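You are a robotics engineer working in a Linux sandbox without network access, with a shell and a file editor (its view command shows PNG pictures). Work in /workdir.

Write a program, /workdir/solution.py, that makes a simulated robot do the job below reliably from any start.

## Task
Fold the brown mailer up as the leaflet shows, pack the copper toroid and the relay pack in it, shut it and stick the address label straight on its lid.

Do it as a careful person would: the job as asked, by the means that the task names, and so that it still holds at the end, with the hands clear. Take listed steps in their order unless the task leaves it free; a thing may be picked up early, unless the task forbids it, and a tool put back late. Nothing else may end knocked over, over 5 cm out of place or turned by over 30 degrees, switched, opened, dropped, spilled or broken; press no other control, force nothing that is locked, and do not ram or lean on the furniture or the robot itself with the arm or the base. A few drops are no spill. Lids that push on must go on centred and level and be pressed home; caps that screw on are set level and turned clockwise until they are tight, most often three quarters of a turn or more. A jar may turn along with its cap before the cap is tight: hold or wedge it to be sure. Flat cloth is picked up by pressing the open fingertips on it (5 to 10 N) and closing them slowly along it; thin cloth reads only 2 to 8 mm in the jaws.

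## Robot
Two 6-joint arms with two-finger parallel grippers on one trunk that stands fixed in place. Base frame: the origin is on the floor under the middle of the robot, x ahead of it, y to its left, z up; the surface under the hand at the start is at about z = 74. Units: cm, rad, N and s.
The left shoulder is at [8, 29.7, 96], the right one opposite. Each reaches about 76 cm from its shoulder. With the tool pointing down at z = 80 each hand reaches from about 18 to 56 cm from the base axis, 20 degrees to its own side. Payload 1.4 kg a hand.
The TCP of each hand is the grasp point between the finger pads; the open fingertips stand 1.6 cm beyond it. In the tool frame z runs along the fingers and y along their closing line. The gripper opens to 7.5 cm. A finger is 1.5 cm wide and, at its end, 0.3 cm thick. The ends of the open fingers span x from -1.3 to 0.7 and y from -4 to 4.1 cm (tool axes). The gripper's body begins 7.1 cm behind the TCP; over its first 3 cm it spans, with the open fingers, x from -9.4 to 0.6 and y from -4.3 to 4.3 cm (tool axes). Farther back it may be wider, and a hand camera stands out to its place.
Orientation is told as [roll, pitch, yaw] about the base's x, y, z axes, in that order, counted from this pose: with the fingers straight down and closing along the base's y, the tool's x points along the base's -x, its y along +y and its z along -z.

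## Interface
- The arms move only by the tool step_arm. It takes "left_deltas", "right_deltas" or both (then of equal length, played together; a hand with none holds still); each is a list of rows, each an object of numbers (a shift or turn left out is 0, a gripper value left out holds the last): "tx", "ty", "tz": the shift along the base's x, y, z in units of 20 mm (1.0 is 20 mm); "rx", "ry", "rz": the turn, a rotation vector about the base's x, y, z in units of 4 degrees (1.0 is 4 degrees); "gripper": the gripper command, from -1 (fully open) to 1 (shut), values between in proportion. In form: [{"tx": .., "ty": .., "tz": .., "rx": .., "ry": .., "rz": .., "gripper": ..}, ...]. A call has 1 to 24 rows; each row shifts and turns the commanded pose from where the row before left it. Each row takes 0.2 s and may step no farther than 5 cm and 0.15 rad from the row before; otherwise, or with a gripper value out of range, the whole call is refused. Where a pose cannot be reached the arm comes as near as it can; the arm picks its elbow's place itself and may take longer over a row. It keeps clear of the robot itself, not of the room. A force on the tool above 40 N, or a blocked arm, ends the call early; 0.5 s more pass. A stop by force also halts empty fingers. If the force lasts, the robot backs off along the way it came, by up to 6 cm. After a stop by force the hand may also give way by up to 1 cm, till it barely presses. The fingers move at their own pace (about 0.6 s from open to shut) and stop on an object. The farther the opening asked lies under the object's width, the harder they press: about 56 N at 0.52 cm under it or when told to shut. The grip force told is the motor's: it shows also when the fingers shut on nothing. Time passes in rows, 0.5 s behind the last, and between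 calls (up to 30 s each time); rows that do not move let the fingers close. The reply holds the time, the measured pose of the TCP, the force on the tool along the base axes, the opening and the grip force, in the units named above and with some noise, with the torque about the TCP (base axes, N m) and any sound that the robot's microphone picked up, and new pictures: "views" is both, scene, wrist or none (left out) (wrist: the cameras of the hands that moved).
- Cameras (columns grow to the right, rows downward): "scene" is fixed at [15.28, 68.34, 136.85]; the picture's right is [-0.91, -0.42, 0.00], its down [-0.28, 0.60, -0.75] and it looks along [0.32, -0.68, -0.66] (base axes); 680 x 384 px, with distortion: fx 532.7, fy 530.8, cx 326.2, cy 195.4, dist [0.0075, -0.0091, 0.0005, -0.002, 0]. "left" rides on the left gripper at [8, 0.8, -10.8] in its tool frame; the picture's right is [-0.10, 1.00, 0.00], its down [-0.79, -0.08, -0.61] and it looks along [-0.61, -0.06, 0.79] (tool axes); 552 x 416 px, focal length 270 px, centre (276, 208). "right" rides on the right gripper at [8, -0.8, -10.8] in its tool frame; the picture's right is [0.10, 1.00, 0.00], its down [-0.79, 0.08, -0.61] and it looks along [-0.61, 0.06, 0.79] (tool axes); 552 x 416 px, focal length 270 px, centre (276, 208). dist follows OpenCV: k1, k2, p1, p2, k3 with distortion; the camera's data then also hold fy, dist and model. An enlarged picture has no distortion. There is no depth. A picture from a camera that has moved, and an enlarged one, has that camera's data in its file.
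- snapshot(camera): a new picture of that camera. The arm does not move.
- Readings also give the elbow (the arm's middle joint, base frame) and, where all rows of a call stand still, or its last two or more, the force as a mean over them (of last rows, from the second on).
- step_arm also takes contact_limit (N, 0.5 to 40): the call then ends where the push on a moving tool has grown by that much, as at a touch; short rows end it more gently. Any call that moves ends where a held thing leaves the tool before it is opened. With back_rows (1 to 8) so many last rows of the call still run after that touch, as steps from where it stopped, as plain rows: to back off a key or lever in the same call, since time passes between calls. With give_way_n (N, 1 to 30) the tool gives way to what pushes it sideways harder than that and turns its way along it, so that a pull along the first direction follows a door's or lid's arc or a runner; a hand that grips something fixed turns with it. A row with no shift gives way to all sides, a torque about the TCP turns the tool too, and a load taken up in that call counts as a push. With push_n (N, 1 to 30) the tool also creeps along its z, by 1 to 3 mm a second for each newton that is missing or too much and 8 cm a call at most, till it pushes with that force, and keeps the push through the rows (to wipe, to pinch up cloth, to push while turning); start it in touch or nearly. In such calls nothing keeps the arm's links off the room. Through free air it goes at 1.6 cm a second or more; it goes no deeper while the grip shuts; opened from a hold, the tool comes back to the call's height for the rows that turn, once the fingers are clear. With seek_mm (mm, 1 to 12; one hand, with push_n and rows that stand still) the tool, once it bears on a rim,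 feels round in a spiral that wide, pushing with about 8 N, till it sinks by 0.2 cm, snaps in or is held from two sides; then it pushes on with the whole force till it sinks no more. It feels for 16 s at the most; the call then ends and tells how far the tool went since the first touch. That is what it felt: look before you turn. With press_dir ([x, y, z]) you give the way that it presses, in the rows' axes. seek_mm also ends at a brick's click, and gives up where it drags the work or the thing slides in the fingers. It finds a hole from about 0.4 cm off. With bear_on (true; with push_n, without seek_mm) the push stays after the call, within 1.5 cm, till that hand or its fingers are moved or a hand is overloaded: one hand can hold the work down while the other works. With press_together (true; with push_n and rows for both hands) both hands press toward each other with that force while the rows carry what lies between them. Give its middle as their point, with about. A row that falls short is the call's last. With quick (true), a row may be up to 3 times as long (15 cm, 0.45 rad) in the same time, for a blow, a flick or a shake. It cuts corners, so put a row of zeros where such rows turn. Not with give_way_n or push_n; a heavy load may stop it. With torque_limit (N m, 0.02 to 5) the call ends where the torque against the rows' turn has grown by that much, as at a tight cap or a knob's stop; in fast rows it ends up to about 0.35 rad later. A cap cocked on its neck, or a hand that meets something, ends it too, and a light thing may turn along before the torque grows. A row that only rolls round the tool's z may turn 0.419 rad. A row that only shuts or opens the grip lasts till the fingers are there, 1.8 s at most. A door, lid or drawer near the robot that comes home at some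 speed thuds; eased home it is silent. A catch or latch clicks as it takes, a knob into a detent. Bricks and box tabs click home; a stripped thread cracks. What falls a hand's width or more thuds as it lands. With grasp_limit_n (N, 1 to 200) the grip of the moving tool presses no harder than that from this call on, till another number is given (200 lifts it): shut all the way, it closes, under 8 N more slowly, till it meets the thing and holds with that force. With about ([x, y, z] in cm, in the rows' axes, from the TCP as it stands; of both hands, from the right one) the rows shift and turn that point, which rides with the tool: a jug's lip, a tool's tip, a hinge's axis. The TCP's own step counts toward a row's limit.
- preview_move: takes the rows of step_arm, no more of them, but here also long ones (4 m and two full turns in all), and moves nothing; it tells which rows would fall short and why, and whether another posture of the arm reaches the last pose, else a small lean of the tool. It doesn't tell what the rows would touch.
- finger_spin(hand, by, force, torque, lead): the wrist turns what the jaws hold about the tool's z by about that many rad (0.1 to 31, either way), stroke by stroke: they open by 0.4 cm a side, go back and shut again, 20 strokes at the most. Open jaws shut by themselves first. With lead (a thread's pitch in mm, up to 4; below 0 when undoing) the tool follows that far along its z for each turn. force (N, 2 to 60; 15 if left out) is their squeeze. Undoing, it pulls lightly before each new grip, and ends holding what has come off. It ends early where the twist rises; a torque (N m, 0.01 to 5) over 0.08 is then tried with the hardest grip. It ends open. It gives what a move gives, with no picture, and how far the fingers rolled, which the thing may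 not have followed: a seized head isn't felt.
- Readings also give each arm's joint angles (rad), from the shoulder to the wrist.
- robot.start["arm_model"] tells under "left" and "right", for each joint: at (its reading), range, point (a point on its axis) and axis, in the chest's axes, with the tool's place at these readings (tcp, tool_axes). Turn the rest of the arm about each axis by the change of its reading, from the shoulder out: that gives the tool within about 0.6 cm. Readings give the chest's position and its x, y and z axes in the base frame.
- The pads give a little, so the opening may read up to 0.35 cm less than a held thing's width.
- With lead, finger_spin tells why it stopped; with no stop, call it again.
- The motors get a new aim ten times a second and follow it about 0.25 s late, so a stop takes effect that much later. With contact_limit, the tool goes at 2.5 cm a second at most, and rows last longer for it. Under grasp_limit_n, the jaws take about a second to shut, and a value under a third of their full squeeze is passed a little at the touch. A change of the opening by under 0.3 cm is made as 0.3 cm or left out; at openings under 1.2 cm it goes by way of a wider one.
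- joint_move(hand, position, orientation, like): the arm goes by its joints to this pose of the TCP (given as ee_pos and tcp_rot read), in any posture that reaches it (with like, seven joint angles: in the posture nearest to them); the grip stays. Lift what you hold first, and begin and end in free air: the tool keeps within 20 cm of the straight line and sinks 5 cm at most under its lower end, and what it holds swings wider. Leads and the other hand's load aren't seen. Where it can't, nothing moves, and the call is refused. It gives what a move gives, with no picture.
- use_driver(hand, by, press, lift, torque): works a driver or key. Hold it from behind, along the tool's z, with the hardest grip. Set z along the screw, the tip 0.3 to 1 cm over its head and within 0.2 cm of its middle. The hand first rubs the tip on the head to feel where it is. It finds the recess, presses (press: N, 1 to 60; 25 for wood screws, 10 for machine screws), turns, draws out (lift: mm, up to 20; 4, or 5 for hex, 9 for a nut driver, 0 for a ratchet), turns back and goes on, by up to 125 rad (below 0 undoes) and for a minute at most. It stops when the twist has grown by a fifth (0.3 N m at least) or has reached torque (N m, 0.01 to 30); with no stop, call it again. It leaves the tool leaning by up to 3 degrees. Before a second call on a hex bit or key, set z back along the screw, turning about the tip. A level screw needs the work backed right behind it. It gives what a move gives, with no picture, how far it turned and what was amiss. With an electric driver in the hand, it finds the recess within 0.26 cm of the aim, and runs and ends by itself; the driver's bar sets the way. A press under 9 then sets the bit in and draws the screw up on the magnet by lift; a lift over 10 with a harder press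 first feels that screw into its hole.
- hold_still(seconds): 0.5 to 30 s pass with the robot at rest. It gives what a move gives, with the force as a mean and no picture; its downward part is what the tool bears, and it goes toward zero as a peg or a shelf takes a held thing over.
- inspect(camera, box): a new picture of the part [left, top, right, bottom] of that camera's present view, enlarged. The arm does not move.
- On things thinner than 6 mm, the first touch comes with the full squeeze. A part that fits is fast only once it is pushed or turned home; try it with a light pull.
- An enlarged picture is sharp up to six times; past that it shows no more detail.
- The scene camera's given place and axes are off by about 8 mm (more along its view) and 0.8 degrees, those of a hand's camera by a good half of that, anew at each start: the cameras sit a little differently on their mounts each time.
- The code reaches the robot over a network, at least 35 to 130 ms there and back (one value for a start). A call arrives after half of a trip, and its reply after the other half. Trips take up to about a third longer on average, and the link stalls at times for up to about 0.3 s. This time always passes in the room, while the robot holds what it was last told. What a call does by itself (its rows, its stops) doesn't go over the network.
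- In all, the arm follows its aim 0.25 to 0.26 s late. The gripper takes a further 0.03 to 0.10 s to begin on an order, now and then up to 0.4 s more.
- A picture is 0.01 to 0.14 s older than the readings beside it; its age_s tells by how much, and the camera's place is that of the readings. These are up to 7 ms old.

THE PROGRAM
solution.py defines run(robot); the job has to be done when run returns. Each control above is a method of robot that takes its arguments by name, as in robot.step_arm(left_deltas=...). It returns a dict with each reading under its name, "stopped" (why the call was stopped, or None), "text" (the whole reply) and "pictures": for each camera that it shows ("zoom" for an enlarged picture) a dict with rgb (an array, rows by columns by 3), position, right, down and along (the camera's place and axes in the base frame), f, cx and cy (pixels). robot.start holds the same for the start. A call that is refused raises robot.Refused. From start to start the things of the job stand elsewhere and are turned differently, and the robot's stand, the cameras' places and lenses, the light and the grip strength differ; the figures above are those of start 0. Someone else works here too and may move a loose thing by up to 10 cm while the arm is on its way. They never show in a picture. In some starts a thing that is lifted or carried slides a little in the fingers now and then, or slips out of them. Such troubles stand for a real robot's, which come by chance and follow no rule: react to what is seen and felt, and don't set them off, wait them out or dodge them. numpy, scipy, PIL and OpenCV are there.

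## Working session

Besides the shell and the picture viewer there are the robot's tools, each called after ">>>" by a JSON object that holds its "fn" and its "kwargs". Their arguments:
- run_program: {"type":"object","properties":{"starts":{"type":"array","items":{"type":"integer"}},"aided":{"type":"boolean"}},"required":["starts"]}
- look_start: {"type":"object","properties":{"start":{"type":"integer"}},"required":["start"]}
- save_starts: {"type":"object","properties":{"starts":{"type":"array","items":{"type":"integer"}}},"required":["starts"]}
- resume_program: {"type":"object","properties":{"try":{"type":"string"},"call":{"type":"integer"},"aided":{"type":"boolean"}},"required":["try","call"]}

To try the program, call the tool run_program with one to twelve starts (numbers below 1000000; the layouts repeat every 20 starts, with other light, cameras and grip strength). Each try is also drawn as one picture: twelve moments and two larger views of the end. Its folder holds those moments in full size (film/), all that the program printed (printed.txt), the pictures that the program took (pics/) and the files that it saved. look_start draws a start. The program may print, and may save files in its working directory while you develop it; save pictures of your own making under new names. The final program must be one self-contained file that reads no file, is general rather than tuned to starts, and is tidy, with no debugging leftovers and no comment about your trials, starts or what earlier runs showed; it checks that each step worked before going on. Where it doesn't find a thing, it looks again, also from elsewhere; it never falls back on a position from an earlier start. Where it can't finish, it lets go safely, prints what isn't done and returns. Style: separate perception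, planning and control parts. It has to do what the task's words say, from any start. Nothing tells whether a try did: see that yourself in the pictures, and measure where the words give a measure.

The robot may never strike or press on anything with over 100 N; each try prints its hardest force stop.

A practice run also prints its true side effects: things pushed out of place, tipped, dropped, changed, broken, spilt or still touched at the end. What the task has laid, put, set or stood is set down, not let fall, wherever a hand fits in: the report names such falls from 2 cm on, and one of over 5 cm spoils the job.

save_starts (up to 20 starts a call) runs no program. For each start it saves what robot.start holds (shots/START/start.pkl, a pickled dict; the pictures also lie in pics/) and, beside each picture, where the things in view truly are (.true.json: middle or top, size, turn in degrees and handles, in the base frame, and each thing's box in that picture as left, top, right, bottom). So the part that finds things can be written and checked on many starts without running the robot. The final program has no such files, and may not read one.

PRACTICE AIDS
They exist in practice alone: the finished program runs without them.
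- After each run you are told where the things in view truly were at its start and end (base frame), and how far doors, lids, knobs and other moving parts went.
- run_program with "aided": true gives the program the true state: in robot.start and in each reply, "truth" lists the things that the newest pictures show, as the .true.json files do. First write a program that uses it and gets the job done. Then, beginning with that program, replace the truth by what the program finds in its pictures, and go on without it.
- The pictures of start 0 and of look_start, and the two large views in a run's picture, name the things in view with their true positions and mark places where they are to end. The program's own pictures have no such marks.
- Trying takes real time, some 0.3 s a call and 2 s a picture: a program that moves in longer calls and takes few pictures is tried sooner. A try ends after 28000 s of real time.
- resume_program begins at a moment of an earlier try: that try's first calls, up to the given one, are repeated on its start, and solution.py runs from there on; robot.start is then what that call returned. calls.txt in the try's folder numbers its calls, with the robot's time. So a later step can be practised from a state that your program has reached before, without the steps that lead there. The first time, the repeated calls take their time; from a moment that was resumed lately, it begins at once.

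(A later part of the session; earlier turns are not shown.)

```bash
cd /workdir; cat src/30_reach.py src/32_routes.py src/40_control.py
```

```text
# ---------------------------------------------------------------- planning: what the arms can reach

WRIST = vec(-4.4, 0, -16.62)  # where the last two joints' axes meet, in the tool frame


def _between(a, b, count):
    return [np.asarray(a) + (np.asarray(b) - np.asarray(a)) * share for share in np.linspace(0, 1, count)]


def finger_section(back):
    """A finger's extent along the tool's x, and its thickness, so far behind its tip."""
    return -0.55 - 0.87 * back, 0.6, np.interp(back, [0, 2.6, 7], [0.28, 0.65, 2.1])


def _finger_balls():
    balls = []
    for back in (0.3, 1.1, 2.1, 3.3, 4.7, 6.2, 7.7):
        low, high, thickness = finger_section(back)
        radius = max(thickness / 2, 0.3)
        balls += [(x, thickness / 2, TIP - back, radius)
                  for x in np.linspace(low + radius, high - radius, 2 + int((high - low) / 2.2))]
    balls.append((-8.6, 1.1, -6.3, 1.15))
    return np.vstack([np.array(balls) * [1, side, 1, 1] for side in (-1, 1)])


# Balls that cover a hand with shut fingers (x, y, z in the tool frame, and radius); the fingers' come first.
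FINGER_BALLS = len(_finger_balls())
HAND_BALLS = np.vstack(
    [_finger_balls()] + [(x, y, -8.2, 1.0) for x in (-8.6, -5.9, -3.2, -0.4) for y in (-3.5, -1.2, 1.2, 3.5)]
    + [(-4.4, 0, -12.5, 3.3), (*WRIST, 4.0)] + _between((1.5, 0, -11.7, 0.9), (8.7, 0, -11.7, 1.7), 4))
JAW_SIDES = np.sign(HAND_BALLS[:, 1]) * (np.arange(len(HAND_BALLS)) < FINGER_BALLS)


class Postures:
    """Closed-form joint angles of one arm for an array of tool poses, and balls that cover the arm."""

    UPPER, FORE, FORE_SKEW, LINK = 26.4, 25.22, rad(13.76), 7.39

    def __init__(self, kinematics, tools, widths=0.0):
        side = -SIDES[kinematics.hand]
        column, shoulder_z = kinematics.points[0], kinematics.points[1, 2]
        axes, origin = tools[..., :3, :3], tools[..., :3, 3]
        wrist = origin + axes @ WRIST
        away = (wrist - column) * [1, 1, 0]
        distance = np.linalg.norm(away, axis=-1)
        out = away / distance[..., None]
        across = np.cross(Z, out)
        dot = lambda a, b: np.sum(a * b, -1)
        in_plane = lambda angle: out * np.sin(angle)[..., None] + Z * np.cos(angle)[..., None]
        along = axes[..., 2]
        dip = (np.arctan2(dot(along, out), along[..., 2]) + rad(80)) % rad(360) - rad(80)
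        link, knuckle = in_plane(dip), in_plane(dip + rad(90))
        r, z = distance - self.LINK * np.sin(dip) - 2.0, wrist[..., 2] - self.LINK * np.cos(dip) - shoulder_z
        bend = np.arccos(np.clip((r ** 2 + z ** 2 - self.UPPER ** 2 - self.FORE ** 2) / (2 * self.UPPER * self.FORE), -1, 1))
        lift = np.arctan2(r, z) - np.arctan2(self.FORE * np.sin(bend), self.UPPER + self.FORE * np.cos(bend))
        elbow = bend + self.FORE_SKEW
        spin = np.arctan2(-side * dot(axes[..., 0], np.cross(along, knuckle)), dot(axes[..., 0], knuckle))
        self.q = np.stack([-side * np.arctan2(out[..., 1], out[..., 0]), lift, elbow, dip - lift - elbow,
                           np.arccos(np.clip(-side * dot(along, across), -1, 1)), spin], -1)
        low, high = kinematics.limits.T
        self.margin = np.minimum(np.minimum(self.q - low, high - self.q).min(-1), bend - rad(33))

        fourth, fore = wrist - self.LINK * link, in_plane(lift + bend)
        arm = (_between(fourth - 24 * fore, fourth - 5 * fore, 6) + [fourth - 1.1 * across, fourth + 1.1 * across]
               + _between(fourth + 2 * link - 5.2 * knuckle, wrist - 6.2 * knuckle, 3))
        own = HAND_BALLS[:, :3] + (np.asarray(widths)[..., None] / 2 * JAW_SIDES)[..., None] * Y
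        hand = origin[..., None, :] + own @ np.swapaxes(axes, -1, -2)
        self.centres = np.concatenate([hand, np.stack(arm, -2)], -2)
        self.radii = np.r_[HAND_BALLS[:, 3], [3.0] * 6, [4.3] * 2, [3.7] * 3]


def clearance(a, b, radii):
    """Least distance between two sets of balls; leading axes broadcast."""
    apart = np.linalg.norm(a[..., :, None, :] - b[..., None, :, :], axis=-1)
    return (apart - radii[:, None] - radii[None, :]).min((-1, -2))


TIP_CORNERS = np.array([(x, y, TIP) for x in (-0.55, 0.6) for y in (-0.28, 0.28)])
ARM_GAP = 1.5


def tip_corner(axes, direction):
    """The corner of the shut fingertips that lies farthest along a direction."""
    return TIP_CORNERS[np.argmax(TIP_CORNERS @ axes.T @ direction)]


class Block:
    """An obstacle: a box with a pose and half sizes."""

    def __init__(self, place, half):
        self.place, self.half = place, np.asarray(half, float)

    def distance(self, points):
        beyond = np.abs(apply(inv(self.place), points)) - self.half
        return np.linalg.norm(np.maximum(beyond, 0), axis=-1) + np.minimum(beyond.max(-1), 0)


class Room:
    """What the arms have to keep clear of."""

    BEAM = Block(pose((0, 0, 81)), (16.6, 43, 5.3))

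    def __init__(self, kinematics, belief):
        self.kinematics, self.belief, self.things = kinematics, belief, {}

    def without(self, *names):
        room = Room(self.kinematics, self.belief)
        room.things = {name: thing for name, thing in self.things.items() if name not in names}
        return room

    def postures(self, hand, tools, widths=0.0):
        return Postures(self.kinematics[hand], np.asarray(tools), widths)

    def commanded(self, hand, steps):
        """The postures that the motors are sent to for these steps: off by the arm's errors, and farther in a push."""
        arm, tools = self.kinematics[hand], []
        for step, q in zip(steps, self.postures(hand, [step.target for step in steps]).q):
            tool = step.target if step.force is None else arm.chain(q + arm.lead(q, step.force, step.at))[0]
            tools.append(twisted(tool, -self.belief.arm_error(hand, error_basis(arm, q, 0))))
        return self.postures(hand, tools, [step.width or 0 for step in steps])

    def body_leeway(self, hand, postures):
        """For each posture, how far (cm) it stays from the robot's body and from the joints' limits."""
        centres, radii, own = postures.centres, postures.radii, slice(len(HAND_BALLS))
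        column = np.linalg.norm((centres[..., own, :] - self.kinematics[hand].points[0])[..., :2], axis=-1)
        return np.minimum.reduce([(self.BEAM.distance(centres) - radii).min(-1), (column - radii[own] - 8).min(-1),
                                  deg(postures.margin) / 5])

    def leeway(self, hand, postures, card=None):
        """The same, with the table, the things on it and these points of card counted in."""
        centres, radii, body = postures.centres, postures.radii, slice(FINGER_BALLS, None)
        gaps = [self.body_leeway(hand, postures), (centres[..., body, 2] - radii[body] - TABLE_Z).min(-1)]
        gaps += [(block.distance(centres) - radii).min(-1) for block in self.things.values()]
        if card is not None and len(card):
            gaps.append((cKDTree(card).query(centres, distance_upper_bound=9)[0] - radii).min(-1))
        return np.minimum.reduce(gaps)

    def allows(self, hand, stroke, card):
        """Whether a hand can go through these steps."""
        postures = self.postures(hand, [step.target for step in stroke], [step.width or 0 for step in stroke])
        return self.leeway(hand, postures, card).min() > 0.4 and self.body_leeway(hand, self.commanded(hand, stroke)).min() > 0.4
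def rest_pose(hand, height=94.0):
    """A place for a hand that has nothing to do."""
    side = -SIDES[hand]
    return pose((36, 30 * side, height), aimed(Z - 0.2 * X, -X + 0.3 * side * Y))


def sweep(room, start, end, stride, turn):
    """Tool poses of both hands on the way between two sets of joint angles, in steps of a given size."""
    poses = lambda share: {hand: room.kinematics[hand].chain(start[hand] + share * (end[hand] - start[hand]))[0]
                           for hand in HANDS}
    coarse = [poses(share) for share in np.linspace(0, 1, 5)]
    steps = np.array([gap(a[hand], b[hand]) for a, b in zip(coarse, coarse[1:]) for hand in HANDS]) / [stride, turn]
    count = max(1, math.ceil(4 * steps.max()))
    return [poses((i + 1) / count) for i in range(count)]


def lifted(room, hand, tool, height):
    """Joint angles with the fingertips at least so high, as nearly over the given pose as the arm can."""
    rise = max(0.0, height - apply(tool, [0, 0, TIP])[2])
    inward = unit((room.kinematics[hand].points[0] - tool[:3, 3]) * [1, 1, 0])
    tilts = [turn_about(tool[:3, 3], np.cross(Z, inward) * rad(tilt)) @ tool for tilt in (0, 10, 20, 30, 40)]
    postures = room.postures(hand, [raised(option, rise) for option in tilts])
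    return postures.q[np.argmax(postures.margin > rad(4))]


def plan_route(room, now, targets, widths, card):
    """Joint angles for both hands from their present poses to the targets, clear of everything."""
    goals = {**now, **targets}
    start, end = ({hand: room.postures(hand, tools[hand]).q for hand in HANDS} for tools in (now, goals))
    rests = {hand: room.postures(hand, rest_pose(hand)).q for hand in HANDS}
    top = max([card[:, 2].max()] + [TABLE_Z + 2]) + 2.5

    def candidates():
        yield [start, end]
        for height in (top, top + 4, top + 9):
            up, over = ({hand: lifted(room, hand, tools[hand], height) if hand in targets else start[hand]
                         for hand in HANDS} for tools in (now, goals))
            yield [start, up, end]
            yield [start, over, end]
            yield [start, up, over, end]
            for hand in targets if len(targets) == 2 else ():
                yield [start, up, {**up, hand: over[hand]}, over, end]
            yield [start, up, {**up, **{hand: rests[hand] for hand in targets}}, over, end]

    def leeways(tools):
        postures = {hand: room.postures(hand, [stage[hand] for stage in tools], widths[hand]) for hand in HANDS}
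        apart = clearance(postures["left"].centres, postures["right"].centres, postures["left"].radii)
        return np.array([room.leeway(hand, postures[hand], card) for hand in targets] + [apart - 0.5])

    needed = np.minimum(leeways([now, goals]).min(1) - 0.15, 1.5)
    best = (-np.inf, None)
    for route in candidates():
        tools = [stage for a, b in zip(route, route[1:]) for stage in sweep(room, a, b, 2.0, 0.15)]
        spare = (leeways(tools).min(1) - needed).min()
        if spare >= 0:
            return route
        best = max(best, (spare, route), key=lambda pair: pair[0])
    if best[0] < -1.0:
        raise Trouble("no clear way for the hands")
    return best[1]


def standing_card(frame, states, without=()):
    """Points of the panels that stand clear of the table, for each of these sets of hinge angles."""
    points = np.vstack([mailer_points(angles, [name for name in PANEL_NAMES if name not in without]) for angles in states])
    return apply(frame, points[points[:, 2] > 0.6])


def choose_hold(room, hand, frame, holds, stroke, states):
    """The first of these holds that leaves room for the other hand's stroke and for the panels it moves, or None."""
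    tools, touched = np.array([hold.tool for hold in holds]), holds[0].touched
    level = [{**state, "tilt": 0.0} for state in states]
    postures = room.postures(hand, frame @ np.stack([tools, [hold.approach for hold in holds]], 1), holds[0].width)
    fit = room.leeway(hand, postures, standing_card(frame, [level[0], level[-1]], touched)).min(1) > 0.6
    fit &= room.leeway(hand, room.postures(hand, frame @ tools), standing_card(frame, level, touched)) > 0.6
    fit &= room.leeway(hand, room.postures(hand, frame @ tilted(max(state.get("tilt", 0) for state in states)) @ tools)) > 0.6
    worker = room.commanded(OTHER[hand], [step.within(frame) for step in stroke])
    for index in np.flatnonzero(fit):
        if clearance(postures.centres[index, :, None], worker.centres, worker.radii).min() > ARM_GAP:
            pushing = room.commanded(hand, [Step(holds[index].tool, force=holds[index].force).within(frame)])
            if room.body_leeway(hand, pushing).min() > 0.4 and clearance(pushing.centres, worker.centres, worker.radii).min() > ARM_GAP:
                return holds[index]
    return None
# ---------------------------------------------------------------- control

JOINT_SLACK = rad([0.06, 0.07, 0.08, 0.15, 0.15, 0.4])
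JOINT_FRICTION = rad([0.42, 0.45, 0.5, 0.88, 1.0, 0.9])  # how far each joint trails its command without a load
LOAD_FRICTION = vec(0.15, 0.16, 0.165, 0.06, 0.1, 0.1)  # the share of its load that adds to that
SAG = 0.04  # the share of the arm's weight that the motors leave uncarried
JOINT_DELAY = vec(0, 0, 0, 0.9, 0.9, 0.8)  # rows by which the wrist follows later than the arm


class Arm:
    """One arm: turns true tool poses into commands, with its errors and friction allowed for."""

    def __init__(self, start, hand, belief):
        self.hand, self.belief = hand, belief
        self.kinematics = Kinematics(start, hand)
        self.drive, self.trim, self.lead = np.zeros((3, 6))
        self.width = OPEN
        self.read(start)
        self.command = self.reading
        self.aim = self.q
        self.mount = inv(self.reading) @ Picture(start["pictures"][hand], hand).read

    def read(self, reply):
        self.reading = read_pose(reply, self.hand)
        self.q = self.kinematics.solve(self.reading, self.kinematics.angles(reply))[0]
        self.opening = reply[self.hand + "_grip_width"]

    def forget_command(self):
        self.command, self.aim = self.reading, self.q

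    def basis(self, q):
        return error_basis(self.kinematics, q, self.drive)

    def true_pose(self, q):
        return twisted(self.kinematics.chain(q)[0], self.belief.arm_error(self.hand, self.basis(q)))

    @property
    def tool(self):
        return self.true_pose(self.q)

    @property
    def goal(self):
        return self.true_pose(self.aim)

    @property
    def miss(self):
        """How far the fingertips are from their aim."""
        tips = [[0, s * self.width / 2, TIP] for s in (-1, 1)]
        read, aimed = (apply(self.kinematics.chain(q)[0], tips) for q in (self.q, self.aim))
        return np.linalg.norm(read - aimed, axis=1).max()

    def joints_for(self, target, seed):
        """Joint readings at which the tool is truly at the target, and the miss in cm."""
        q = seed
        for _ in range(2):
            error = self.belief.arm_error(self.hand, self.basis(q))
            q, miss = self.kinematics.solve(twisted(target, -error), q)
        return q, miss

    def correct(self):
        """Sets the leads so that the next row takes out what is left of the last move's error."""
        error = self.aim - self.q
        off = np.abs(error) > JOINT_SLACK
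        onward = off & (error * self.drive > 0)
        self.trim = np.where(onward, np.clip(self.trim + 0.9 * error, -rad(1.5), rad(1.5)),
                             np.where(off, 0, self.trim))
        self.drive = np.where(off, np.sign(error), self.drive)

    def course(self, path):
        """The joint angles from the present aim through a list of steps."""
        angles = [self.aim]
        for step in path:
            q, miss = self.joints_for(step.target, angles[-1])
            if miss > 0.3:
                raise Trouble(f"out of the {self.hand} arm's reach")
            angles.append(q)
        return angles

    def rows(self, path, angles):
        """The commands for a list of steps and their course, and one more in which the wrist comes to rest."""
        moves = np.diff(angles + angles[-1:] * 2, axis=0)
        ahead = JOINT_DELAY * (moves[:-1] + moves[1:]) / 2
        ahead[0] += JOINT_DELAY * moves[0] / 2
        rows = []
        for step, q, extra in zip(path + path[-1:], angles[1:] + angles[-1:], ahead):
            self.width = self.width if step.width is None else step.width
            rows.append(self.row(q, step.force, step.at, extra))
        return rows

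    def row(self, q, force=None, at=None, ahead=0.0):
        """The next command on the way to these joint angles, while pushing with a force."""
        lead = np.zeros(6) if force is None else self.kinematics.lead(q, force, at)
        drive = np.clip(self.drive + (q - self.aim + 0.2 * (lead - self.lead)) / rad(0.05), -1, 1)
        self.trim = np.where(drive * self.drive > 0, self.trim, 0) * np.exp(-np.abs(q - self.aim) / rad(15))
        self.drive, self.aim, self.lead = drive, q, lead
        weight = -100 * gravity_torques(*self.kinematics.chain(q)) / self.kinematics.STIFFNESS
        friction = JOINT_FRICTION + LOAD_FRICTION * np.abs(weight + lead)
        q = q + 0.92 * drive * friction + SAG * weight + self.trim + lead + ahead
        target = self.kinematics.chain(np.clip(q, *(self.kinematics.limits + [0.004, -0.004]).T))[0]
        distance, angle = gap(self.command, target)
        target = blend(self.command, target, min(1.0, 4.9 / max(distance, 1e-9), 0.148 / max(angle, 1e-9)))
        shift = (target[:3, 3] - self.command[:3, 3]) / 2
        turn = deg(rotvec(target[:3, :3] @ self.command[:3, :3].T)) / 4
        self.command = target
        row = dict(zip(("tx", "ty", "tz", "rx", "ry", "rz"), map(float, np.r_[shift, turn])))
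        row["gripper"] = float(np.clip(1 - 2 * self.width / OPEN, -1, 1))
        return row


class Rig:
    """The robot: both arms and the cameras."""

    def __init__(self, robot):
        self.robot, self.belief = robot, Belief()
        self.arms = {hand: Arm(robot.start, hand, self.belief) for hand in HANDS}
        self.room = Room({hand: arm.kinematics for hand, arm in self.arms.items()}, self.belief)
        self.reply, self.clicks = robot.start, 0

    def send(self, rows, **options):
        """One call; returns the number of rows that were played."""
        self.reply = self.robot.step_arm(**{hand + "_deltas": r for hand, r in rows.items()}, **options)
        for arm in self.arms.values():
            arm.read(self.reply)
        self.clicks += "click" in str(self.reply.get("heard"))
        stop = self.reply["stopped"]
        for hand in rows if stop else ():
            self.arms[hand].forget_command()
        if "out of reach" in self.reply["text"]:
            raise Trouble("a move fell short")
        if not stop:
            return len(next(iter(rows.values())))
        if "left the tool" not in stop:
            raise Trouble("a hand was stopped")
        row = re.search(r"row (\d+)", stop)
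        return int(row[1]) if row else 1

    def play(self, paths, **options):
        """Plays lists of steps, one for each hand, together."""
        first, count = 0, max(map(len, paths.values()))
        while first < count:
            part = range(first, min(first + 23, count))
            steps = {hand: [path[min(i, len(path) - 1)] for i in part] for hand, path in paths.items()}
            courses = {hand: self.arms[hand].course(path) for hand, path in steps.items()}
            played = self.send({hand: self.arms[hand].rows(steps[hand], courses[hand]) for hand in paths}, **options)
            first += min(played, len(part)) if not self.reply["stopped"] else max(1, min(played, len(part)) - 1)

    def reset_command(self, hand):
        """In free air: has the robot take the hand's present pose for its command."""
        self.reply = self.robot.joint_move(hand=hand, position=self.reply[hand + "_ee_pos"], orientation=self.reply[hand + "_tcp_rot"],
                                           like=self.reply[hand + "_joint angles"])
        self.arms[hand].forget_command()
        self.arms[hand].read(self.reply)

    def line(self, start, end, speed=2.5, **step):
        distance, angle = gap(start, end)
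        count = max(1, math.ceil(max(distance / speed, angle / min(0.1, speed * 0.06))))
        return [Step(blend(start, end, (i + 1) / count), **step) for i in range(count)]

    def go(self, speed=2.5, width=None, force=None, rest=0, **targets):
        """Straight moves of one or both hands."""
        self.play({hand: self.line(self.arms[hand].goal, target, speed, width=width, force=force)
                   + [Step(target, width, force)] * rest for hand, target in targets.items()})

    def follow(self, route, widths):
        """Moves through a list of joint angles for each hand, at the greatest allowed pace."""
        paths = {hand: [] for hand in HANDS}
        for start, end in zip(route, route[1:]):
            for stage in sweep(self.room, start, end, 3.5, 0.11):
                for hand in HANDS:
                    paths[hand].append(Step(stage[hand], widths.get(hand)))
        moved = [hand for hand in HANDS if hand in widths or any(np.any(way[hand] != route[0][hand]) for way in route)]
        self.play({hand: paths[hand] for hand in moved})

    def travel(self, widths=None, **targets):
        """Takes one or both hands through free air to these poses."""
        card = apply(self.belief.box, mailer_points(self.belief.angles))
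        jaws = {hand: (widths or {}).get(hand, arm.width) for hand, arm in self.arms.items()}
        if any(self.room.postures(hand, tool).margin < 0 for hand, tool in targets.items()):
            raise Trouble("a place is out of reach")
        route = plan_route(self.room, {hand: arm.goal for hand, arm in self.arms.items()}, targets, jaws, card)
        self.follow(route, widths or {})

    def settle(self, *hands, within=0.08, tries=4):
        """In free air: corrects the hands until their fingertips are where they were sent."""
        for _ in range(tries):
            arms = [self.arms[hand] for hand in hands if self.arms[hand].miss > within]
            if not arms:
                break
            for arm in arms:
                arm.correct()
            self.send({arm.hand: [arm.row(arm.aim) for _ in range(2)] for arm in arms})

    def wrap_picture(self, data, source):
        picture = Picture(data, source)
        if source != "scene":
            arm = self.arms[source]
            picture.tool, picture.basis, picture.mount = arm.reading, arm.basis(arm.q), arm.mount
            picture.opening = arm.opening
        self.belief.place_camera(picture)
        return picture

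    def picture(self, source, box=None):
        if box is None:
            return self.wrap_picture(self.robot.snapshot(camera=source)["pictures"][source], source)
        reply = self.robot.inspect(camera=source, box=[int(v) for v in box])
        return self.wrap_picture(reply["pictures"]["zoom"], source)
```

```bash
cd /workdir; cat src/50_folding.py src/55_things.py
```

```text
# ---------------------------------------------------------------- control: working on the card


class Bench:
    """Both hands at work on the mailer."""

    def __init__(self, rig, watcher):
        self.rig, self.belief, self.room, self.arms = rig, rig.belief, rig.room, rig.arms
        self.watcher, self.holding = watcher, {}

    def play(self, frame, options=None, **paths):
        self.rig.play({hand: [step.within(frame) for step in path] for hand, path in paths.items()}, **options or {})

    def slide(self, plan):
        """Slides the mailer along a path under the fingertips."""
        hand, tools = plan.hand, [frame @ plan.hold for frame in plan.path]
        self.rig.travel({hand: OPEN}, **{hand: raised(tools[0], 4), OTHER[hand]: rest_pose(OTHER[hand])})
        self.rig.settle(hand, within=0.25, tries=2)
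        self.watcher.look(hand)
        self.rig.play({hand: [Step(raised(tools[0], z)) for z in (2.5, 1.2)] + touch_down(tools[0], plan.PRESS)})
        held = inv(self.arms[hand].tool) @ self.belief.box
        pull = lambda a, b: 2.5 * (b[:3, 3] - a[:3, 3]) / max(gap(a, b)[0], 1) - Z * plan.PRESS
        self.rig.play({hand: [Step(b, force=pull(a, b)) for a, b in zip(tools, tools[1:])]})
        end = self.arms[hand].tool @ held
        self.belief.put(level(*end[:2, 3], yaw_of(end)), 0.8, 5)
        self.let_go(hand, height=4)

    def carry(self, plan):
        """Slides the mailer to a new place by its front wall."""
        hand, grip, goal = plan.hand, plan.grip, plan.goal
        self.take_hold(hand, grip, **{OTHER[hand]: rest_pose(OTHER[hand])})
        self.rig.play({hand: [Step(frame @ grip.tool) for frame in frames_between(self.holding[hand][0], goal)]})
        self.rig.settle(hand, within=0.2, tries=2)
        self.belief.put(goal, 0.6, 3)
        self.holding[hand] = (goal, grip)

    def tip(self, hand, frame, own=(0, 0, TIP)):
        """Where a point of the tool is, in the mailer's frame."""
        return apply(inv(frame) @ self.arms[hand].tool, own)

    def stand_on(self, plan, frame, start, at):
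        """Touches down gently; returns the press to ask for so that the force read comes to the plan's."""
        gentle = plan.PRESS - 7
        self.play(frame, **{plan.hand: touch_down(start, gentle, at)})
        return float(np.clip(plan.PRESS + gentle - self.rig.reply[plan.hand + "_wrist_force"][2], gentle, plan.PRESS + 2))

    def catch_edge(self, plan, frame):
        """Levels the two fingertips by trial until shutting them catches a flat edge; returns the tool's pose."""
        hand, tilt = plan.hand, rad(-0.7)
        self.rig.go(speed=1, **{hand: frame @ raised(plan.start(0, tilt), 0.7)})
        self.rig.settle(hand, within=0.06)
        press = self.stand_on(plan, frame, plan.start(0, tilt), plan.middle)
        opened = self.tip(hand, frame)
        for _ in range(8):
            step = lambda width: Step(plan.start(0, tilt), width, -Z * press, plan.middle)
            self.play(frame, dict(grasp_limit_n=13), **{hand: [step(6.0)] * 5})
            drift = (self.tip(hand, frame) - opened) @ plan.edge.out
            self.note("catch", hand, tilt=deg(tilt), drift=drift)
            if self.arms[hand].opening > 6.55:
                break
            tilt += rad(0.6 if drift > 0 else -0.9)
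            self.play(frame, **{hand: [step(OPEN)] * 2})
        return plan.start(0, tilt), press

    def pinch(self, plan):
        """Raises a panel's edge with one hand."""
        hand, name, other = plan.hand, plan.edge.name, OTHER[plan.hand]
        self.rig.travel({hand: OPEN}, **{hand: self.belief.box @ raised(plan.start(0), 3.5), other: rest_pose(other)})
        self.watcher.look(hand)
        frame, angle = self.belief.box, max(slope(self.belief.angles, name), 0)
        rolls = np.linspace(0, plan.roll, math.ceil(plan.roll / rad(2.5)) + 1)
        if angle < rad(4):
            start, press = self.catch_edge(plan, frame)
            path = plan.rolling(start, rolls[1:], press + 2)
        else:
            start = plan.start(angle, rad(0.7))
            self.rig.go(speed=1, **{hand: frame @ raised(start, 0.7)})
            press = self.stand_on(plan, frame, start, plan.standing)
            path = plan.rolling(start, [0, 0, 0], press) + plan.rolling(start, rolls, press + 2)
        self.play(frame, dict(grasp_limit_n=13), **{hand: path})
        self.note("rolled", hand)
        self.open_pinch(hand, frame, path[-1])
        self.belief.expect(name, deg(self.belief.angles[name]) + 15, 8)

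    def fold_over(self, plan, end=143, dwell=8):
        """Pushes a raised panel over to an angle, so that its crease takes a set."""
        hand, holder, edge, frame = plan.hand, OTHER[plan.hand], plan.edge, self.belief.box
        start = self.belief.angles[edge.name]
        depth = min(plan.DEPTH, edge.length * math.sin(start) - 0.4)
        self.rig.travel(dict.fromkeys(HANDS, 0), **{hand: frame @ plan.tool(start, -1.5, 1.0), holder: frame @ plan.hold.approach})
        path = [Step(plan.tool(start, depth * k, beyond)) for k, beyond in ((0, 0.9), (1, 0.9), (1, 0.7), (1, 0.4), (1, 0.1))]
        path += [Step(plan.tool(start, depth), force=-edge.out * push) for push in (1.5, 3)]
        self.play(frame, **{hand: path, holder: plan.hold.taking()})
        self.holding[holder] = (frame, plan.hold)
        angles = np.r_[np.arange(deg(start) + 5, 55, 5), np.arange(max(60, deg(start) + 5), end, 9), end]
        extra = 0.0
        for part in np.split(angles, np.searchsorted(angles, [65, 100, 130])):
            path = [Step(plan.tool(rad(a), depth), force=edge.direction(rad(a + 90)) * edge.moment / (edge.length - depth)
                         - edge.out * (np.interp(a, [30, 70], [3, 0]) + extra * math.sin(rad(a))) - Z * np.interp(a, [140, 175], [0, 5]))
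                    for a in part]
            if path:
                self.play(frame, **{hand: path})
                lag = self.tip(hand, frame, plan.corner) - apply(path[-1].target, plan.corner)
                extra += 1.5 * (lag @ edge.out) * (part[-1] > 80)
                self.note("at", hand, angle=part[-1], lag=lag)
        self.rig.robot.hold_still(seconds=dwell)
        path = [Step(plan.tool(rad(a), depth)) for a in np.arange(end - 14, 75, -14)]
        self.play(frame, **{hand: path + [Step(pose(edge.out * 0.5 * k + Z * 0.9 * k) @ path[-1].target) for k in (1, 2, 3)]})
        self.belief.nudged(0.2, 1)
        self.belief.expect(edge.name, 0.56 * end, 7)

    def take_hold(self, holder, hold, widths=None, **goals):
        """Brings the holding hand to its hold, unless it is there already; the other hand goes to its goal."""
        widths = dict(widths or {})
        there = holder in self.holding and gap(self.holding[holder][1].tool, hold.tool)[0] < 0.1
        self.release(*goals, *[] if there else [holder])
        if not there:
            widths[holder], goals[holder] = hold.width, self.belief.box @ hold.approach
        if goals:
            self.rig.travel(widths, **goals)
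        if not there:
            self.rig.settle(holder, within=0.15, tries=2)
            self.watcher.look(holder)
            self.play(self.belief.box, **{holder: hold.taking()})
            self.holding[holder] = (self.belief.box, hold)
            self.belief.nudged(0.2, 1.5)
            if hold.touched == ("front",):
                self.belief.expect("front", 89, 2)
        if OTHER[holder] in widths:
            self.rig.settle(OTHER[holder], within=0.25, tries=2)
            self.watcher.look(OTHER[holder])

    def release(self, *hands):
        """Takes these hands off the mailer, if they hold it."""
        held = {hand: self.holding.pop(hand) for hand in hands if hand in self.holding}
        for part in (lambda hold: hold.loosening(), lambda hold: hold.leaving()):
            paths = {hand: [step.within(frame) for step in part(hold)] for hand, (frame, hold) in held.items() if part(hold)}
            if paths:
                self.rig.play(paths)

    def reach_in(self, plan):
        first = plan.stages[0]
        self.play(self.belief.box, **{plan.hand: [Step(plan.drawn_back(first, share)) for share in (0.75, 0.5, 0.3, 0.15, 0, 0)]})

    def push(self, plan, dwell=0):
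        first = plan.stages[0]
        self.take_hold(OTHER[plan.hand], plan.hold, {plan.hand: first.width}, **{plan.hand: self.belief.box @ plan.drawn_back(first)})
        self.reach_in(plan)
        self.sweep(plan)
        self.come_back(plan, dwell)

    def swing(self, plan, dwell):
        """Creases a panel by gripping it and turning it about its hinge."""
        hand, (first, gripped) = plan.hand, plan.stages[:2]
        self.take_hold(OTHER[hand], plan.hold, {hand: first.width}, **{hand: self.belief.box @ plan.drawn_back(first)})
        self.reach_in(plan)
        self.play(self.belief.box, **{hand: [plan.step(gripped)] * 4})
        self.note("gripped", hand)
        if self.arms[hand].opening < 0.1:
            raise Trouble(f"the fingers missed the {plan.panel}")
        self.sweep(plan, 1, feedback=False)
        self.come_back(plan, dwell)
        self.release(OTHER[hand])
        self.belief.nudged(0.5, 2)

    def roll(self, plan):
        """Raises a side wall, rolls its strip over the ears and presses the tab home."""
        side, holder, s = plan.hand, OTHER[plan.hand], SIDES[plan.hand]
        axes = plan.stages[0].axes
        under = lambda out, height=0.0: placed(axes, vec(s * (19.2 + out), -2.6, 0.9 + height), tip_corner(axes, -Z))
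        self.take_hold(holder, plan.hold, {side: 0}, **{side: self.belief.box @ under(3.5, 2)})
        frame, grip = self.belief.box, self.holding[holder][1]
        own = lambda steps: [step.within(inv(frame) @ self.holding[holder][0]) for step in steps]
        self.play(frame, **{holder: own(grip.lifting((3, 7, 11, 15, 19, 19))),
                            side: [Step(under(3.5, height)) for height in (1.5, 1, 0.6, 0.3, 0.1, 0)]})
        self.rig.settle(*HANDS, within=0.15, tries=2)
        self.play(frame, **{side: [Step(under(out)) for out in (2.6, 1.7, 0.8, 0)]})
        self.note("under", side)
        self.play(frame, **{holder: own(grip.lifting((15, 11, 7, 3, 0)) + [Step(grip.tool, force=grip.force)]),
                            side: [plan.step(stage) for stage in plan.between(*plan.stages[:2], 0.7)]})
        self.sweep(plan, 1, feedback=False)
        self.note("curled", side)
        self.belief.nudged(0.4, 1.5)
        self.seat_tab(side, frame, plan.stages[-1].axes)
        for part in ("outer", "top", "inner", "front ear", "back ear"):
            self.belief.expect(f"{side} {part}", 89.5, 1)
            self.watcher.locked.add(f"{side} {part}")
        self.belief.expect("front", 88, 3)

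    def seat_tab(self, side, frame, axes):
        """Squeezes a rolled wall and strokes it downward until its tab clicks."""
        astride, clicks = lambda z: placed(axes, vec(SIDES[side] * 8.4, 0, z), (0, 0, TIP)), self.rig.clicks
        self.play(frame, **{side: [Step(astride(1.6), 1.7)] * 2 + [Step(astride(1.9), 0)] * 4})
        for squeeze in (6, 7.5, 5):
            self.play(frame, dict(grasp_limit_n=squeeze), **{side: [Step(astride(1.9), 0)] * 6})
            self.note("light", side)
            if self.arms[side].opening < 0.6:
                break
            self.play(frame, **{side: [Step(astride(z), 0, -Z * squeeze * k) for z, k in ((1.6, 0.3), (1.3, 0.6), (1, 0.9), (0.7, 1.2), (0.7, 1.2))]})
            self.note("stroked", side)
            self.play(frame, dict(grasp_limit_n=200), **{side: [Step(astride(1.2), 0)] + [Step(astride(1.2), 1.6)] * 3})
            if self.rig.clicks > clicks:
                break
            self.play(frame, **{side: [Step(astride(1.9), 1.6)] * 2 + [Step(astride(1.9), 0)] * 4})
        self.play(frame, dict(grasp_limit_n=200), **{side: [Step(astride(1.4) @ pose(-Z * back), 3) for back in (0, 0, 1, 3, 5, 7)]})
        if self.rig.clicks == clicks:
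            raise Trouble(f"the {side} wall's tab did not click")

    def shut(self, plan):
        """Leads the creased tuck in behind the front wall and presses the lid down."""
        hand, holder = plan.hand, OTHER[plan.hand]
        self.take_hold(holder, plan.hold, {hand: plan.WIDE}, **{hand: self.belief.box @ plan.approach})
        frame = self.belief.box
        self.play(frame, **{hand: plan.bending})
        self.note("wedged", hand)
        self.play(frame, **{hand: plan.leaning})
        self.note("leaned", hand)
        self.release(holder)
        self.play(frame, **{hand: plan.leading})
        self.note("led", hand)
        self.play(frame, **{hand: plan.pressing})
        self.note("pressed", hand)
        self.rig.robot.hold_still(seconds=30)
        self.let_go(hand, height=6)
        self.belief.nudged(0.5, 2)
        for name in ("lid", "tuck", "left wing", "right wing"):
            self.belief.expect(name, 90, 3)

    def raise_back_wall(self, push, pinch):
        """One hand lifts the flat back wall a little by its ear; the other slips a finger under the tuck and lifts it over."""
        self.rig.travel({pinch.hand: OPEN, push.hand: 0}, **{pinch.hand: self.belief.box @ raised(pinch.start(0), 3.5),
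                                                             push.hand: self.belief.box @ push.drawn_back(push.stages[0])})
        self.watcher.look(*HANDS)
        frame = self.belief.box
        start, press = self.catch_edge(pinch, frame)
        path = pinch.rolling(start, rad([0, 2, 4, 6, 8]), press + 2)
        self.play(frame, dict(grasp_limit_n=13), **{pinch.hand: path})
        self.note("pinched", pinch.hand)
        if self.arms[pinch.hand].opening < 6.3:
            self.open_pinch(pinch.hand, frame, path[-1])
            raise Trouble("the fingers did not catch the back wall")
        self.reach_in(push)
        self.open_pinch(pinch.hand, frame, path[-1])
        self.belief.expect("back", 4, 4)
        self.take_hold(pinch.hand, push.hold)
        self.sweep(push)
        self.come_back(push, 0)

    def open_pinch(self, hand, frame, last):
        self.play(frame, dict(grasp_limit_n=200), **{hand: [Step(last.target, OPEN, last.force * k, last.at) for k in (1, 1, 0.5, 0)]
                                                     + [Step(raised(last.target, z)) for z in (0.5, 1.5, 3)]})
        self.belief.nudged(0.4, 2)

    def act(self, plan, stages, more=np.zeros(3), then=()):
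        """Takes the working hand through these stages of a push, and the holding hand along if it has to tilt the mailer."""
        paths = {plan.hand: [step.within(self.belief.box) for step in [plan.step(stage, more) for stage in stages] + list(then)]}
        if "tilt" in stages[0].angles:
            frame, grip = self.holding[OTHER[plan.hand]]
            paths[OTHER[plan.hand]] = [step.within(frame) for step in grip.lifting([stage.angles["tilt"] for stage in stages])]
        self.rig.play(paths)

    def sweep(self, plan, first=0, feedback=True):
        """Carries out a push from one of its stages on; the holding hand stays down."""
        hand, frame = plan.hand, self.belief.box
        more = np.zeros(3)
        for a, b in zip(plan.stages[first:], plan.stages[first + 1:]):
            stages = plan.between(a, b)
            for _ in range(1 + plan.CORRECTIONS):
                self.act(plan, stages, more)
                lag = apply(plan.step(b).target, plan.tip(b)) - self.tip(hand, frame, plan.tip(b))
                more, stages = more + plan.GAIN * feedback * lag, [b]
                more *= min(1.0, 5 / (np.linalg.norm(more) + 1e-9))
                if (abs(lag @ plan.normal(b)) < 0.45 and np.linalg.norm(lag) < 0.8) or not feedback:
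                    break
            self.note("at", hand, angles=np.array(list(b.angles.values())), lag=lag, more=more)

    def come_back(self, plan, dwell):
        """Lets the crease take its set, and follows the panel back."""
        hand, frame = plan.hand, self.belief.box
        if dwell:
            self.rig.robot.hold_still(seconds=dwell)
        self.note("pushed", hand)
        stages = plan.stages[-1:] + plan.returns
        self.act(plan, [stage for a, b in zip(stages, stages[1:]) for stage in plan.between(a, b, 2.0)])
        self.play(frame, **{hand: [Step(plan.drawn_back(stages[-1], share)) for share in (0, 0.2, 0.5, 1)]})
        self.belief.nudged(0.2, 1)
        for name, angle in stages[-1].angles.items():
            if name in HINGES and abs(rad(angle) - self.belief.angles[name]) > rad(3):
                self.belief.expect(name, angle, 8)

    def let_go(self, *hands, height=3):
        goals = {hand: self.arms[hand].goal for hand in hands}
        self.rig.play({hand: [Step(goal, force=-Z * press) for press in (5, 0)] + [Step(raised(goal, z)) for z in (0.5, 1.5, height)]
                       for hand, goal in goals.items()})

    def back_off(self):
        """After trouble: lets go of whatever the hands hold or press on, and draws them back."""
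        card = cKDTree(apply(self.belief.box, mailer_points(self.belief.angles)))
        for hand in sorted(HANDS, key=lambda hand: hand in self.holding):
            arm = self.arms[hand]
            try:
                if hand in self.holding:
                    self.release(hand)
                elif card.query(apply(arm.tool, FINGERTIP))[0] < 3 or apply(arm.tool, FINGERTIP)[2] < TABLE_Z + 3:
                    width = min(max(arm.opening + 1.5, 2.5), OPEN)
                    self.rig.play({hand: [Step(arm.tool @ pose(-Z * back), width) for back in (0, 0.3, 1, 2.5, 4, 5.5)]}, grasp_limit_n=200)
            except Trouble:
                self.rig.reset_command(hand)
        self.belief.nudged(0.8, 4)

    def note(self, *_, **__):
        pass
# ---------------------------------------------------------------- control: the items and the label


class Handling:
    """Moves the items, and brings the label from its feeder to the lid."""

    ITEM_GRIP = 20  # N

    def __init__(self, bench):
        self.bench, self.rig, self.watcher = bench, bench.rig, bench.watcher
        self.belief, self.room, self.arms = bench.belief, bench.room, bench.arms

    def reach_item(self, item, planner):
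        """Brings a hand over an item, wherever it is by then; returns the plan for its transfer."""
        for _ in range(4):
            planned = self.watcher.places[item]
            plan = planner(planned)
            if plan is None:
                raise Trouble(f"no room to move the {item.name}")
            self.rig.travel({plan.hand: OPEN}, **{plan.hand: plan.approach, OTHER[plan.hand]: rest_pose(OTHER[plan.hand])})
            self.rig.settle(plan.hand, within=0.25, tries=2)
            if not self.watcher.sight_item(item, plan.hand):
                self.watcher.search_item(item)
                continue
            frame = min((self.watcher.places[item] @ level(0, 0, turn, 0) for turn in (0, math.pi)), key=lambda f: gap(f, planned)[1])
            if gap(frame, planned)[0] < 1.5 and gap(frame, planned)[1] < rad(12):
                plan.aim(frame)
                return plan
        raise Trouble(f"the {item.name} did not stay where it was seen")

    def holds(self, plan):
        return self.arms[plan.hand].opening > min(plan.width, 4.2) - 1.2

    def transfer(self, item, planner, into_box):
        """Picks an item up and sets it down as a planner tells."""
        plan = self.reach_item(item, planner)
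        hand, box, other = plan.hand, self.belief.box, self.room.without(item.name)
        self.rig.go(speed=1.6, **{hand: plan.taking @ pose(-2.8 * Z)})
        self.rig.settle(hand, within=0.12, tries=3)
        self.rig.go(speed=0.8, **{hand: plan.taking})
        self.rig.play({hand: [Step(plan.taking, 0)] * 6}, grasp_limit_n=self.ITEM_GRIP)
        self.bench.note("taken", hand)
        try:
            if abs(self.arms[hand].opening - plan.width) > 0.8:
                raise Trouble(f"the fingers missed the {item.name}")
            self.carry(plan, [raised(plan.taking, 1)] + plan.way)
            if into_box:
                self.watcher.look(hand)
            setting = self.belief.box @ inv(box) @ plan.setting
            self.carry(plan, [raised(setting, plan.height)] * 2)
            self.rig.settle(hand, within=0.15, tries=2)
            self.carry(plan, [raised(setting, z) for z in np.r_[np.arange(plan.height - 1.2, 1, -1.2), 0.8, 0.4, 0.1, -0.1]])
        except Trouble:
            self.put_down(plan)
            self.watcher.search_item(item)
            raise
        self.bench.note("set down", hand)
        self.let_item_go(plan, setting)
        self.watcher.note_item(item, plan.result)

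    def carry(self, plan, tools):
        self.rig.play({plan.hand: [Step(tool) for tool in tools]})
        if not self.holds(plan):
            raise Trouble(f"the {plan.item.name} slipped from the fingers")

    def put_down(self, plan):
        """Ends a transfer early: lowers what the hand still holds until it rests, and lets go."""
        tool = self.arms[plan.hand].goal
        if self.holds(plan):
            lowest = raised(tool, plan.taking[2, 3] - tool[2, 3])
            with contextlib.suppress(Trouble):
                self.rig.play({plan.hand: self.rig.line(tool, lowest, 1)}, contact_limit=12)
        self.let_item_go(plan, self.arms[plan.hand].goal)

    def let_item_go(self, plan, tool):
        width = min(plan.width + 0.9, OPEN)
        self.rig.play({plan.hand: [Step(tool, width)] * 3 + [Step(tool @ pose(-Z * back), width) for back in np.arange(0.5, plan.height + 2, 1.5)]},
                      grasp_limit_n=200)

    def peel(self, plan):
        """Takes the label off its feeder."""
        hand, arm = plan.hand, self.arms[plan.hand]
        self.rig.travel({hand: plan.OPENING}, **{hand: self.watcher.label @ plan.viewing})
        self.rig.settle(hand, within=0.15, tries=2)
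        self.belief.hand_moved(hand)
        label = self.watcher.sight_label(hand, self.watcher.label, ranging=True)
        if label is None or gap(label, self.watcher.label)[0] > 2:
            raise Trouble("the label is not where it was")
        self.bench.note("label", hand, label=np.r_[label[:3, 3], deg(yaw_of(label))])
        self.rig.go(speed=1.2, **{hand: label @ plan.approach})
        self.rig.settle(hand, within=0.08)
        self.rig.go(speed=0.6, **{hand: label @ plan.grip})
        self.rig.settle(hand, within=0.08, tries=3)
        self.bench.play(label, **{hand: [Step(plan.grip, 0)] * 5})
        self.bench.note("pinched", hand)
        for way in (1, -1, 1):
            self.bench.play(label, **{hand: [Step(tool) for tool in plan.loosening(way)]})
            lag = np.linalg.norm(apply(arm.goal, FINGERTIP) - apply(arm.tool, FINGERTIP))
            self.bench.note("loosened", hand, lag=lag)
            if lag < 0.45:
                break
        self.bench.play(label, **{hand: [Step(tool) for tool in plan.lifting]})
        self.bench.note("lifted", hand)

    def lay(self, plan):
        """Lays the label that a hand holds on the lid, and draws that hand out while the other presses it on."""
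        hand, holder, arm = plan.hand, OTHER[plan.hand], self.arms[plan.hand]
        place = lambda: self.belief.box @ LABEL_PLACE
        self.rig.travel(**{hand: place() @ raised(plan.grip, 6), holder: self.watcher.over_lid(holder)})
        self.watcher.look(holder)
        self.rig.go(speed=1.2, **{hand: place() @ raised(plan.grip, 1.6)})
        self.rig.settle(hand, within=0.1)
        seen = self.watcher.sight_label(holder, raised(place(), 1.6))
        if seen is None:
            raise Trouble("the fingers did not get the label")
        frame = pose(-1.6 * Z) @ raised(place(), 1.6) @ inv(seen) @ raised(place(), 1.6)
        self.bench.note("hovering", hand, off=np.r_[(inv(place()) @ seen)[:3, 3], deg(yaw_of(inv(place()) @ seen))])
        self.rig.go(speed=0.5, **{hand: frame @ raised(plan.grip, 1.6)})
        self.rig.settle(hand, within=0.08)
        self.rig.go(speed=0.3, rest=1, **{hand: frame @ plan.laying})
        self.bench.note("laid", hand)
        self.rig.travel({holder: 0}, **{holder: self.belief.box @ plan.hold.approach})
        self.rig.settle(holder, within=0.15, tries=2)
        self.bench.play(self.belief.box, **{holder: plan.hold.taking()})
        self.bench.holding[holder] = (self.belief.box, plan.hold)
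        self.bench.play(frame, **{hand: [Step(plan.laying, 0.5)] + [Step(plan.leaving[0], 1.0)] * 3 + [Step(tool, 1.0) for tool in plan.leaving]})
        self.bench.note("left", hand)
        self.bench.release(holder)
        self.belief.nudged(0.4, 2)

    def smooth(self, label):
        """Presses the label on at its corners and sides."""
        box = self.belief.box
        for hand, side in SIDES.items():
            spots = [apply(inv(box) @ label, vec(side * u, v, 0))[:2] for u, v in ((0.9, -1.9), (3.2, -1.9), (3.2, 1.8), (0.9, 0.6))]
            holds = [next((hold for hold in lid_presses(hand, box, spot, 9)
                           if self.room.allows(hand, [Step(hold.tool, 0, hold.force).within(box)], None)), None) for spot in spots]
            for index, hold in enumerate(filter(None, holds)):
                self.rig.travel({hand: 0}, **{hand: box @ hold.approach, **({} if index else {OTHER[hand]: rest_pose(OTHER[hand])})})
                self.bench.play(box, **{hand: hold.taking() + hold.leaving()})
```

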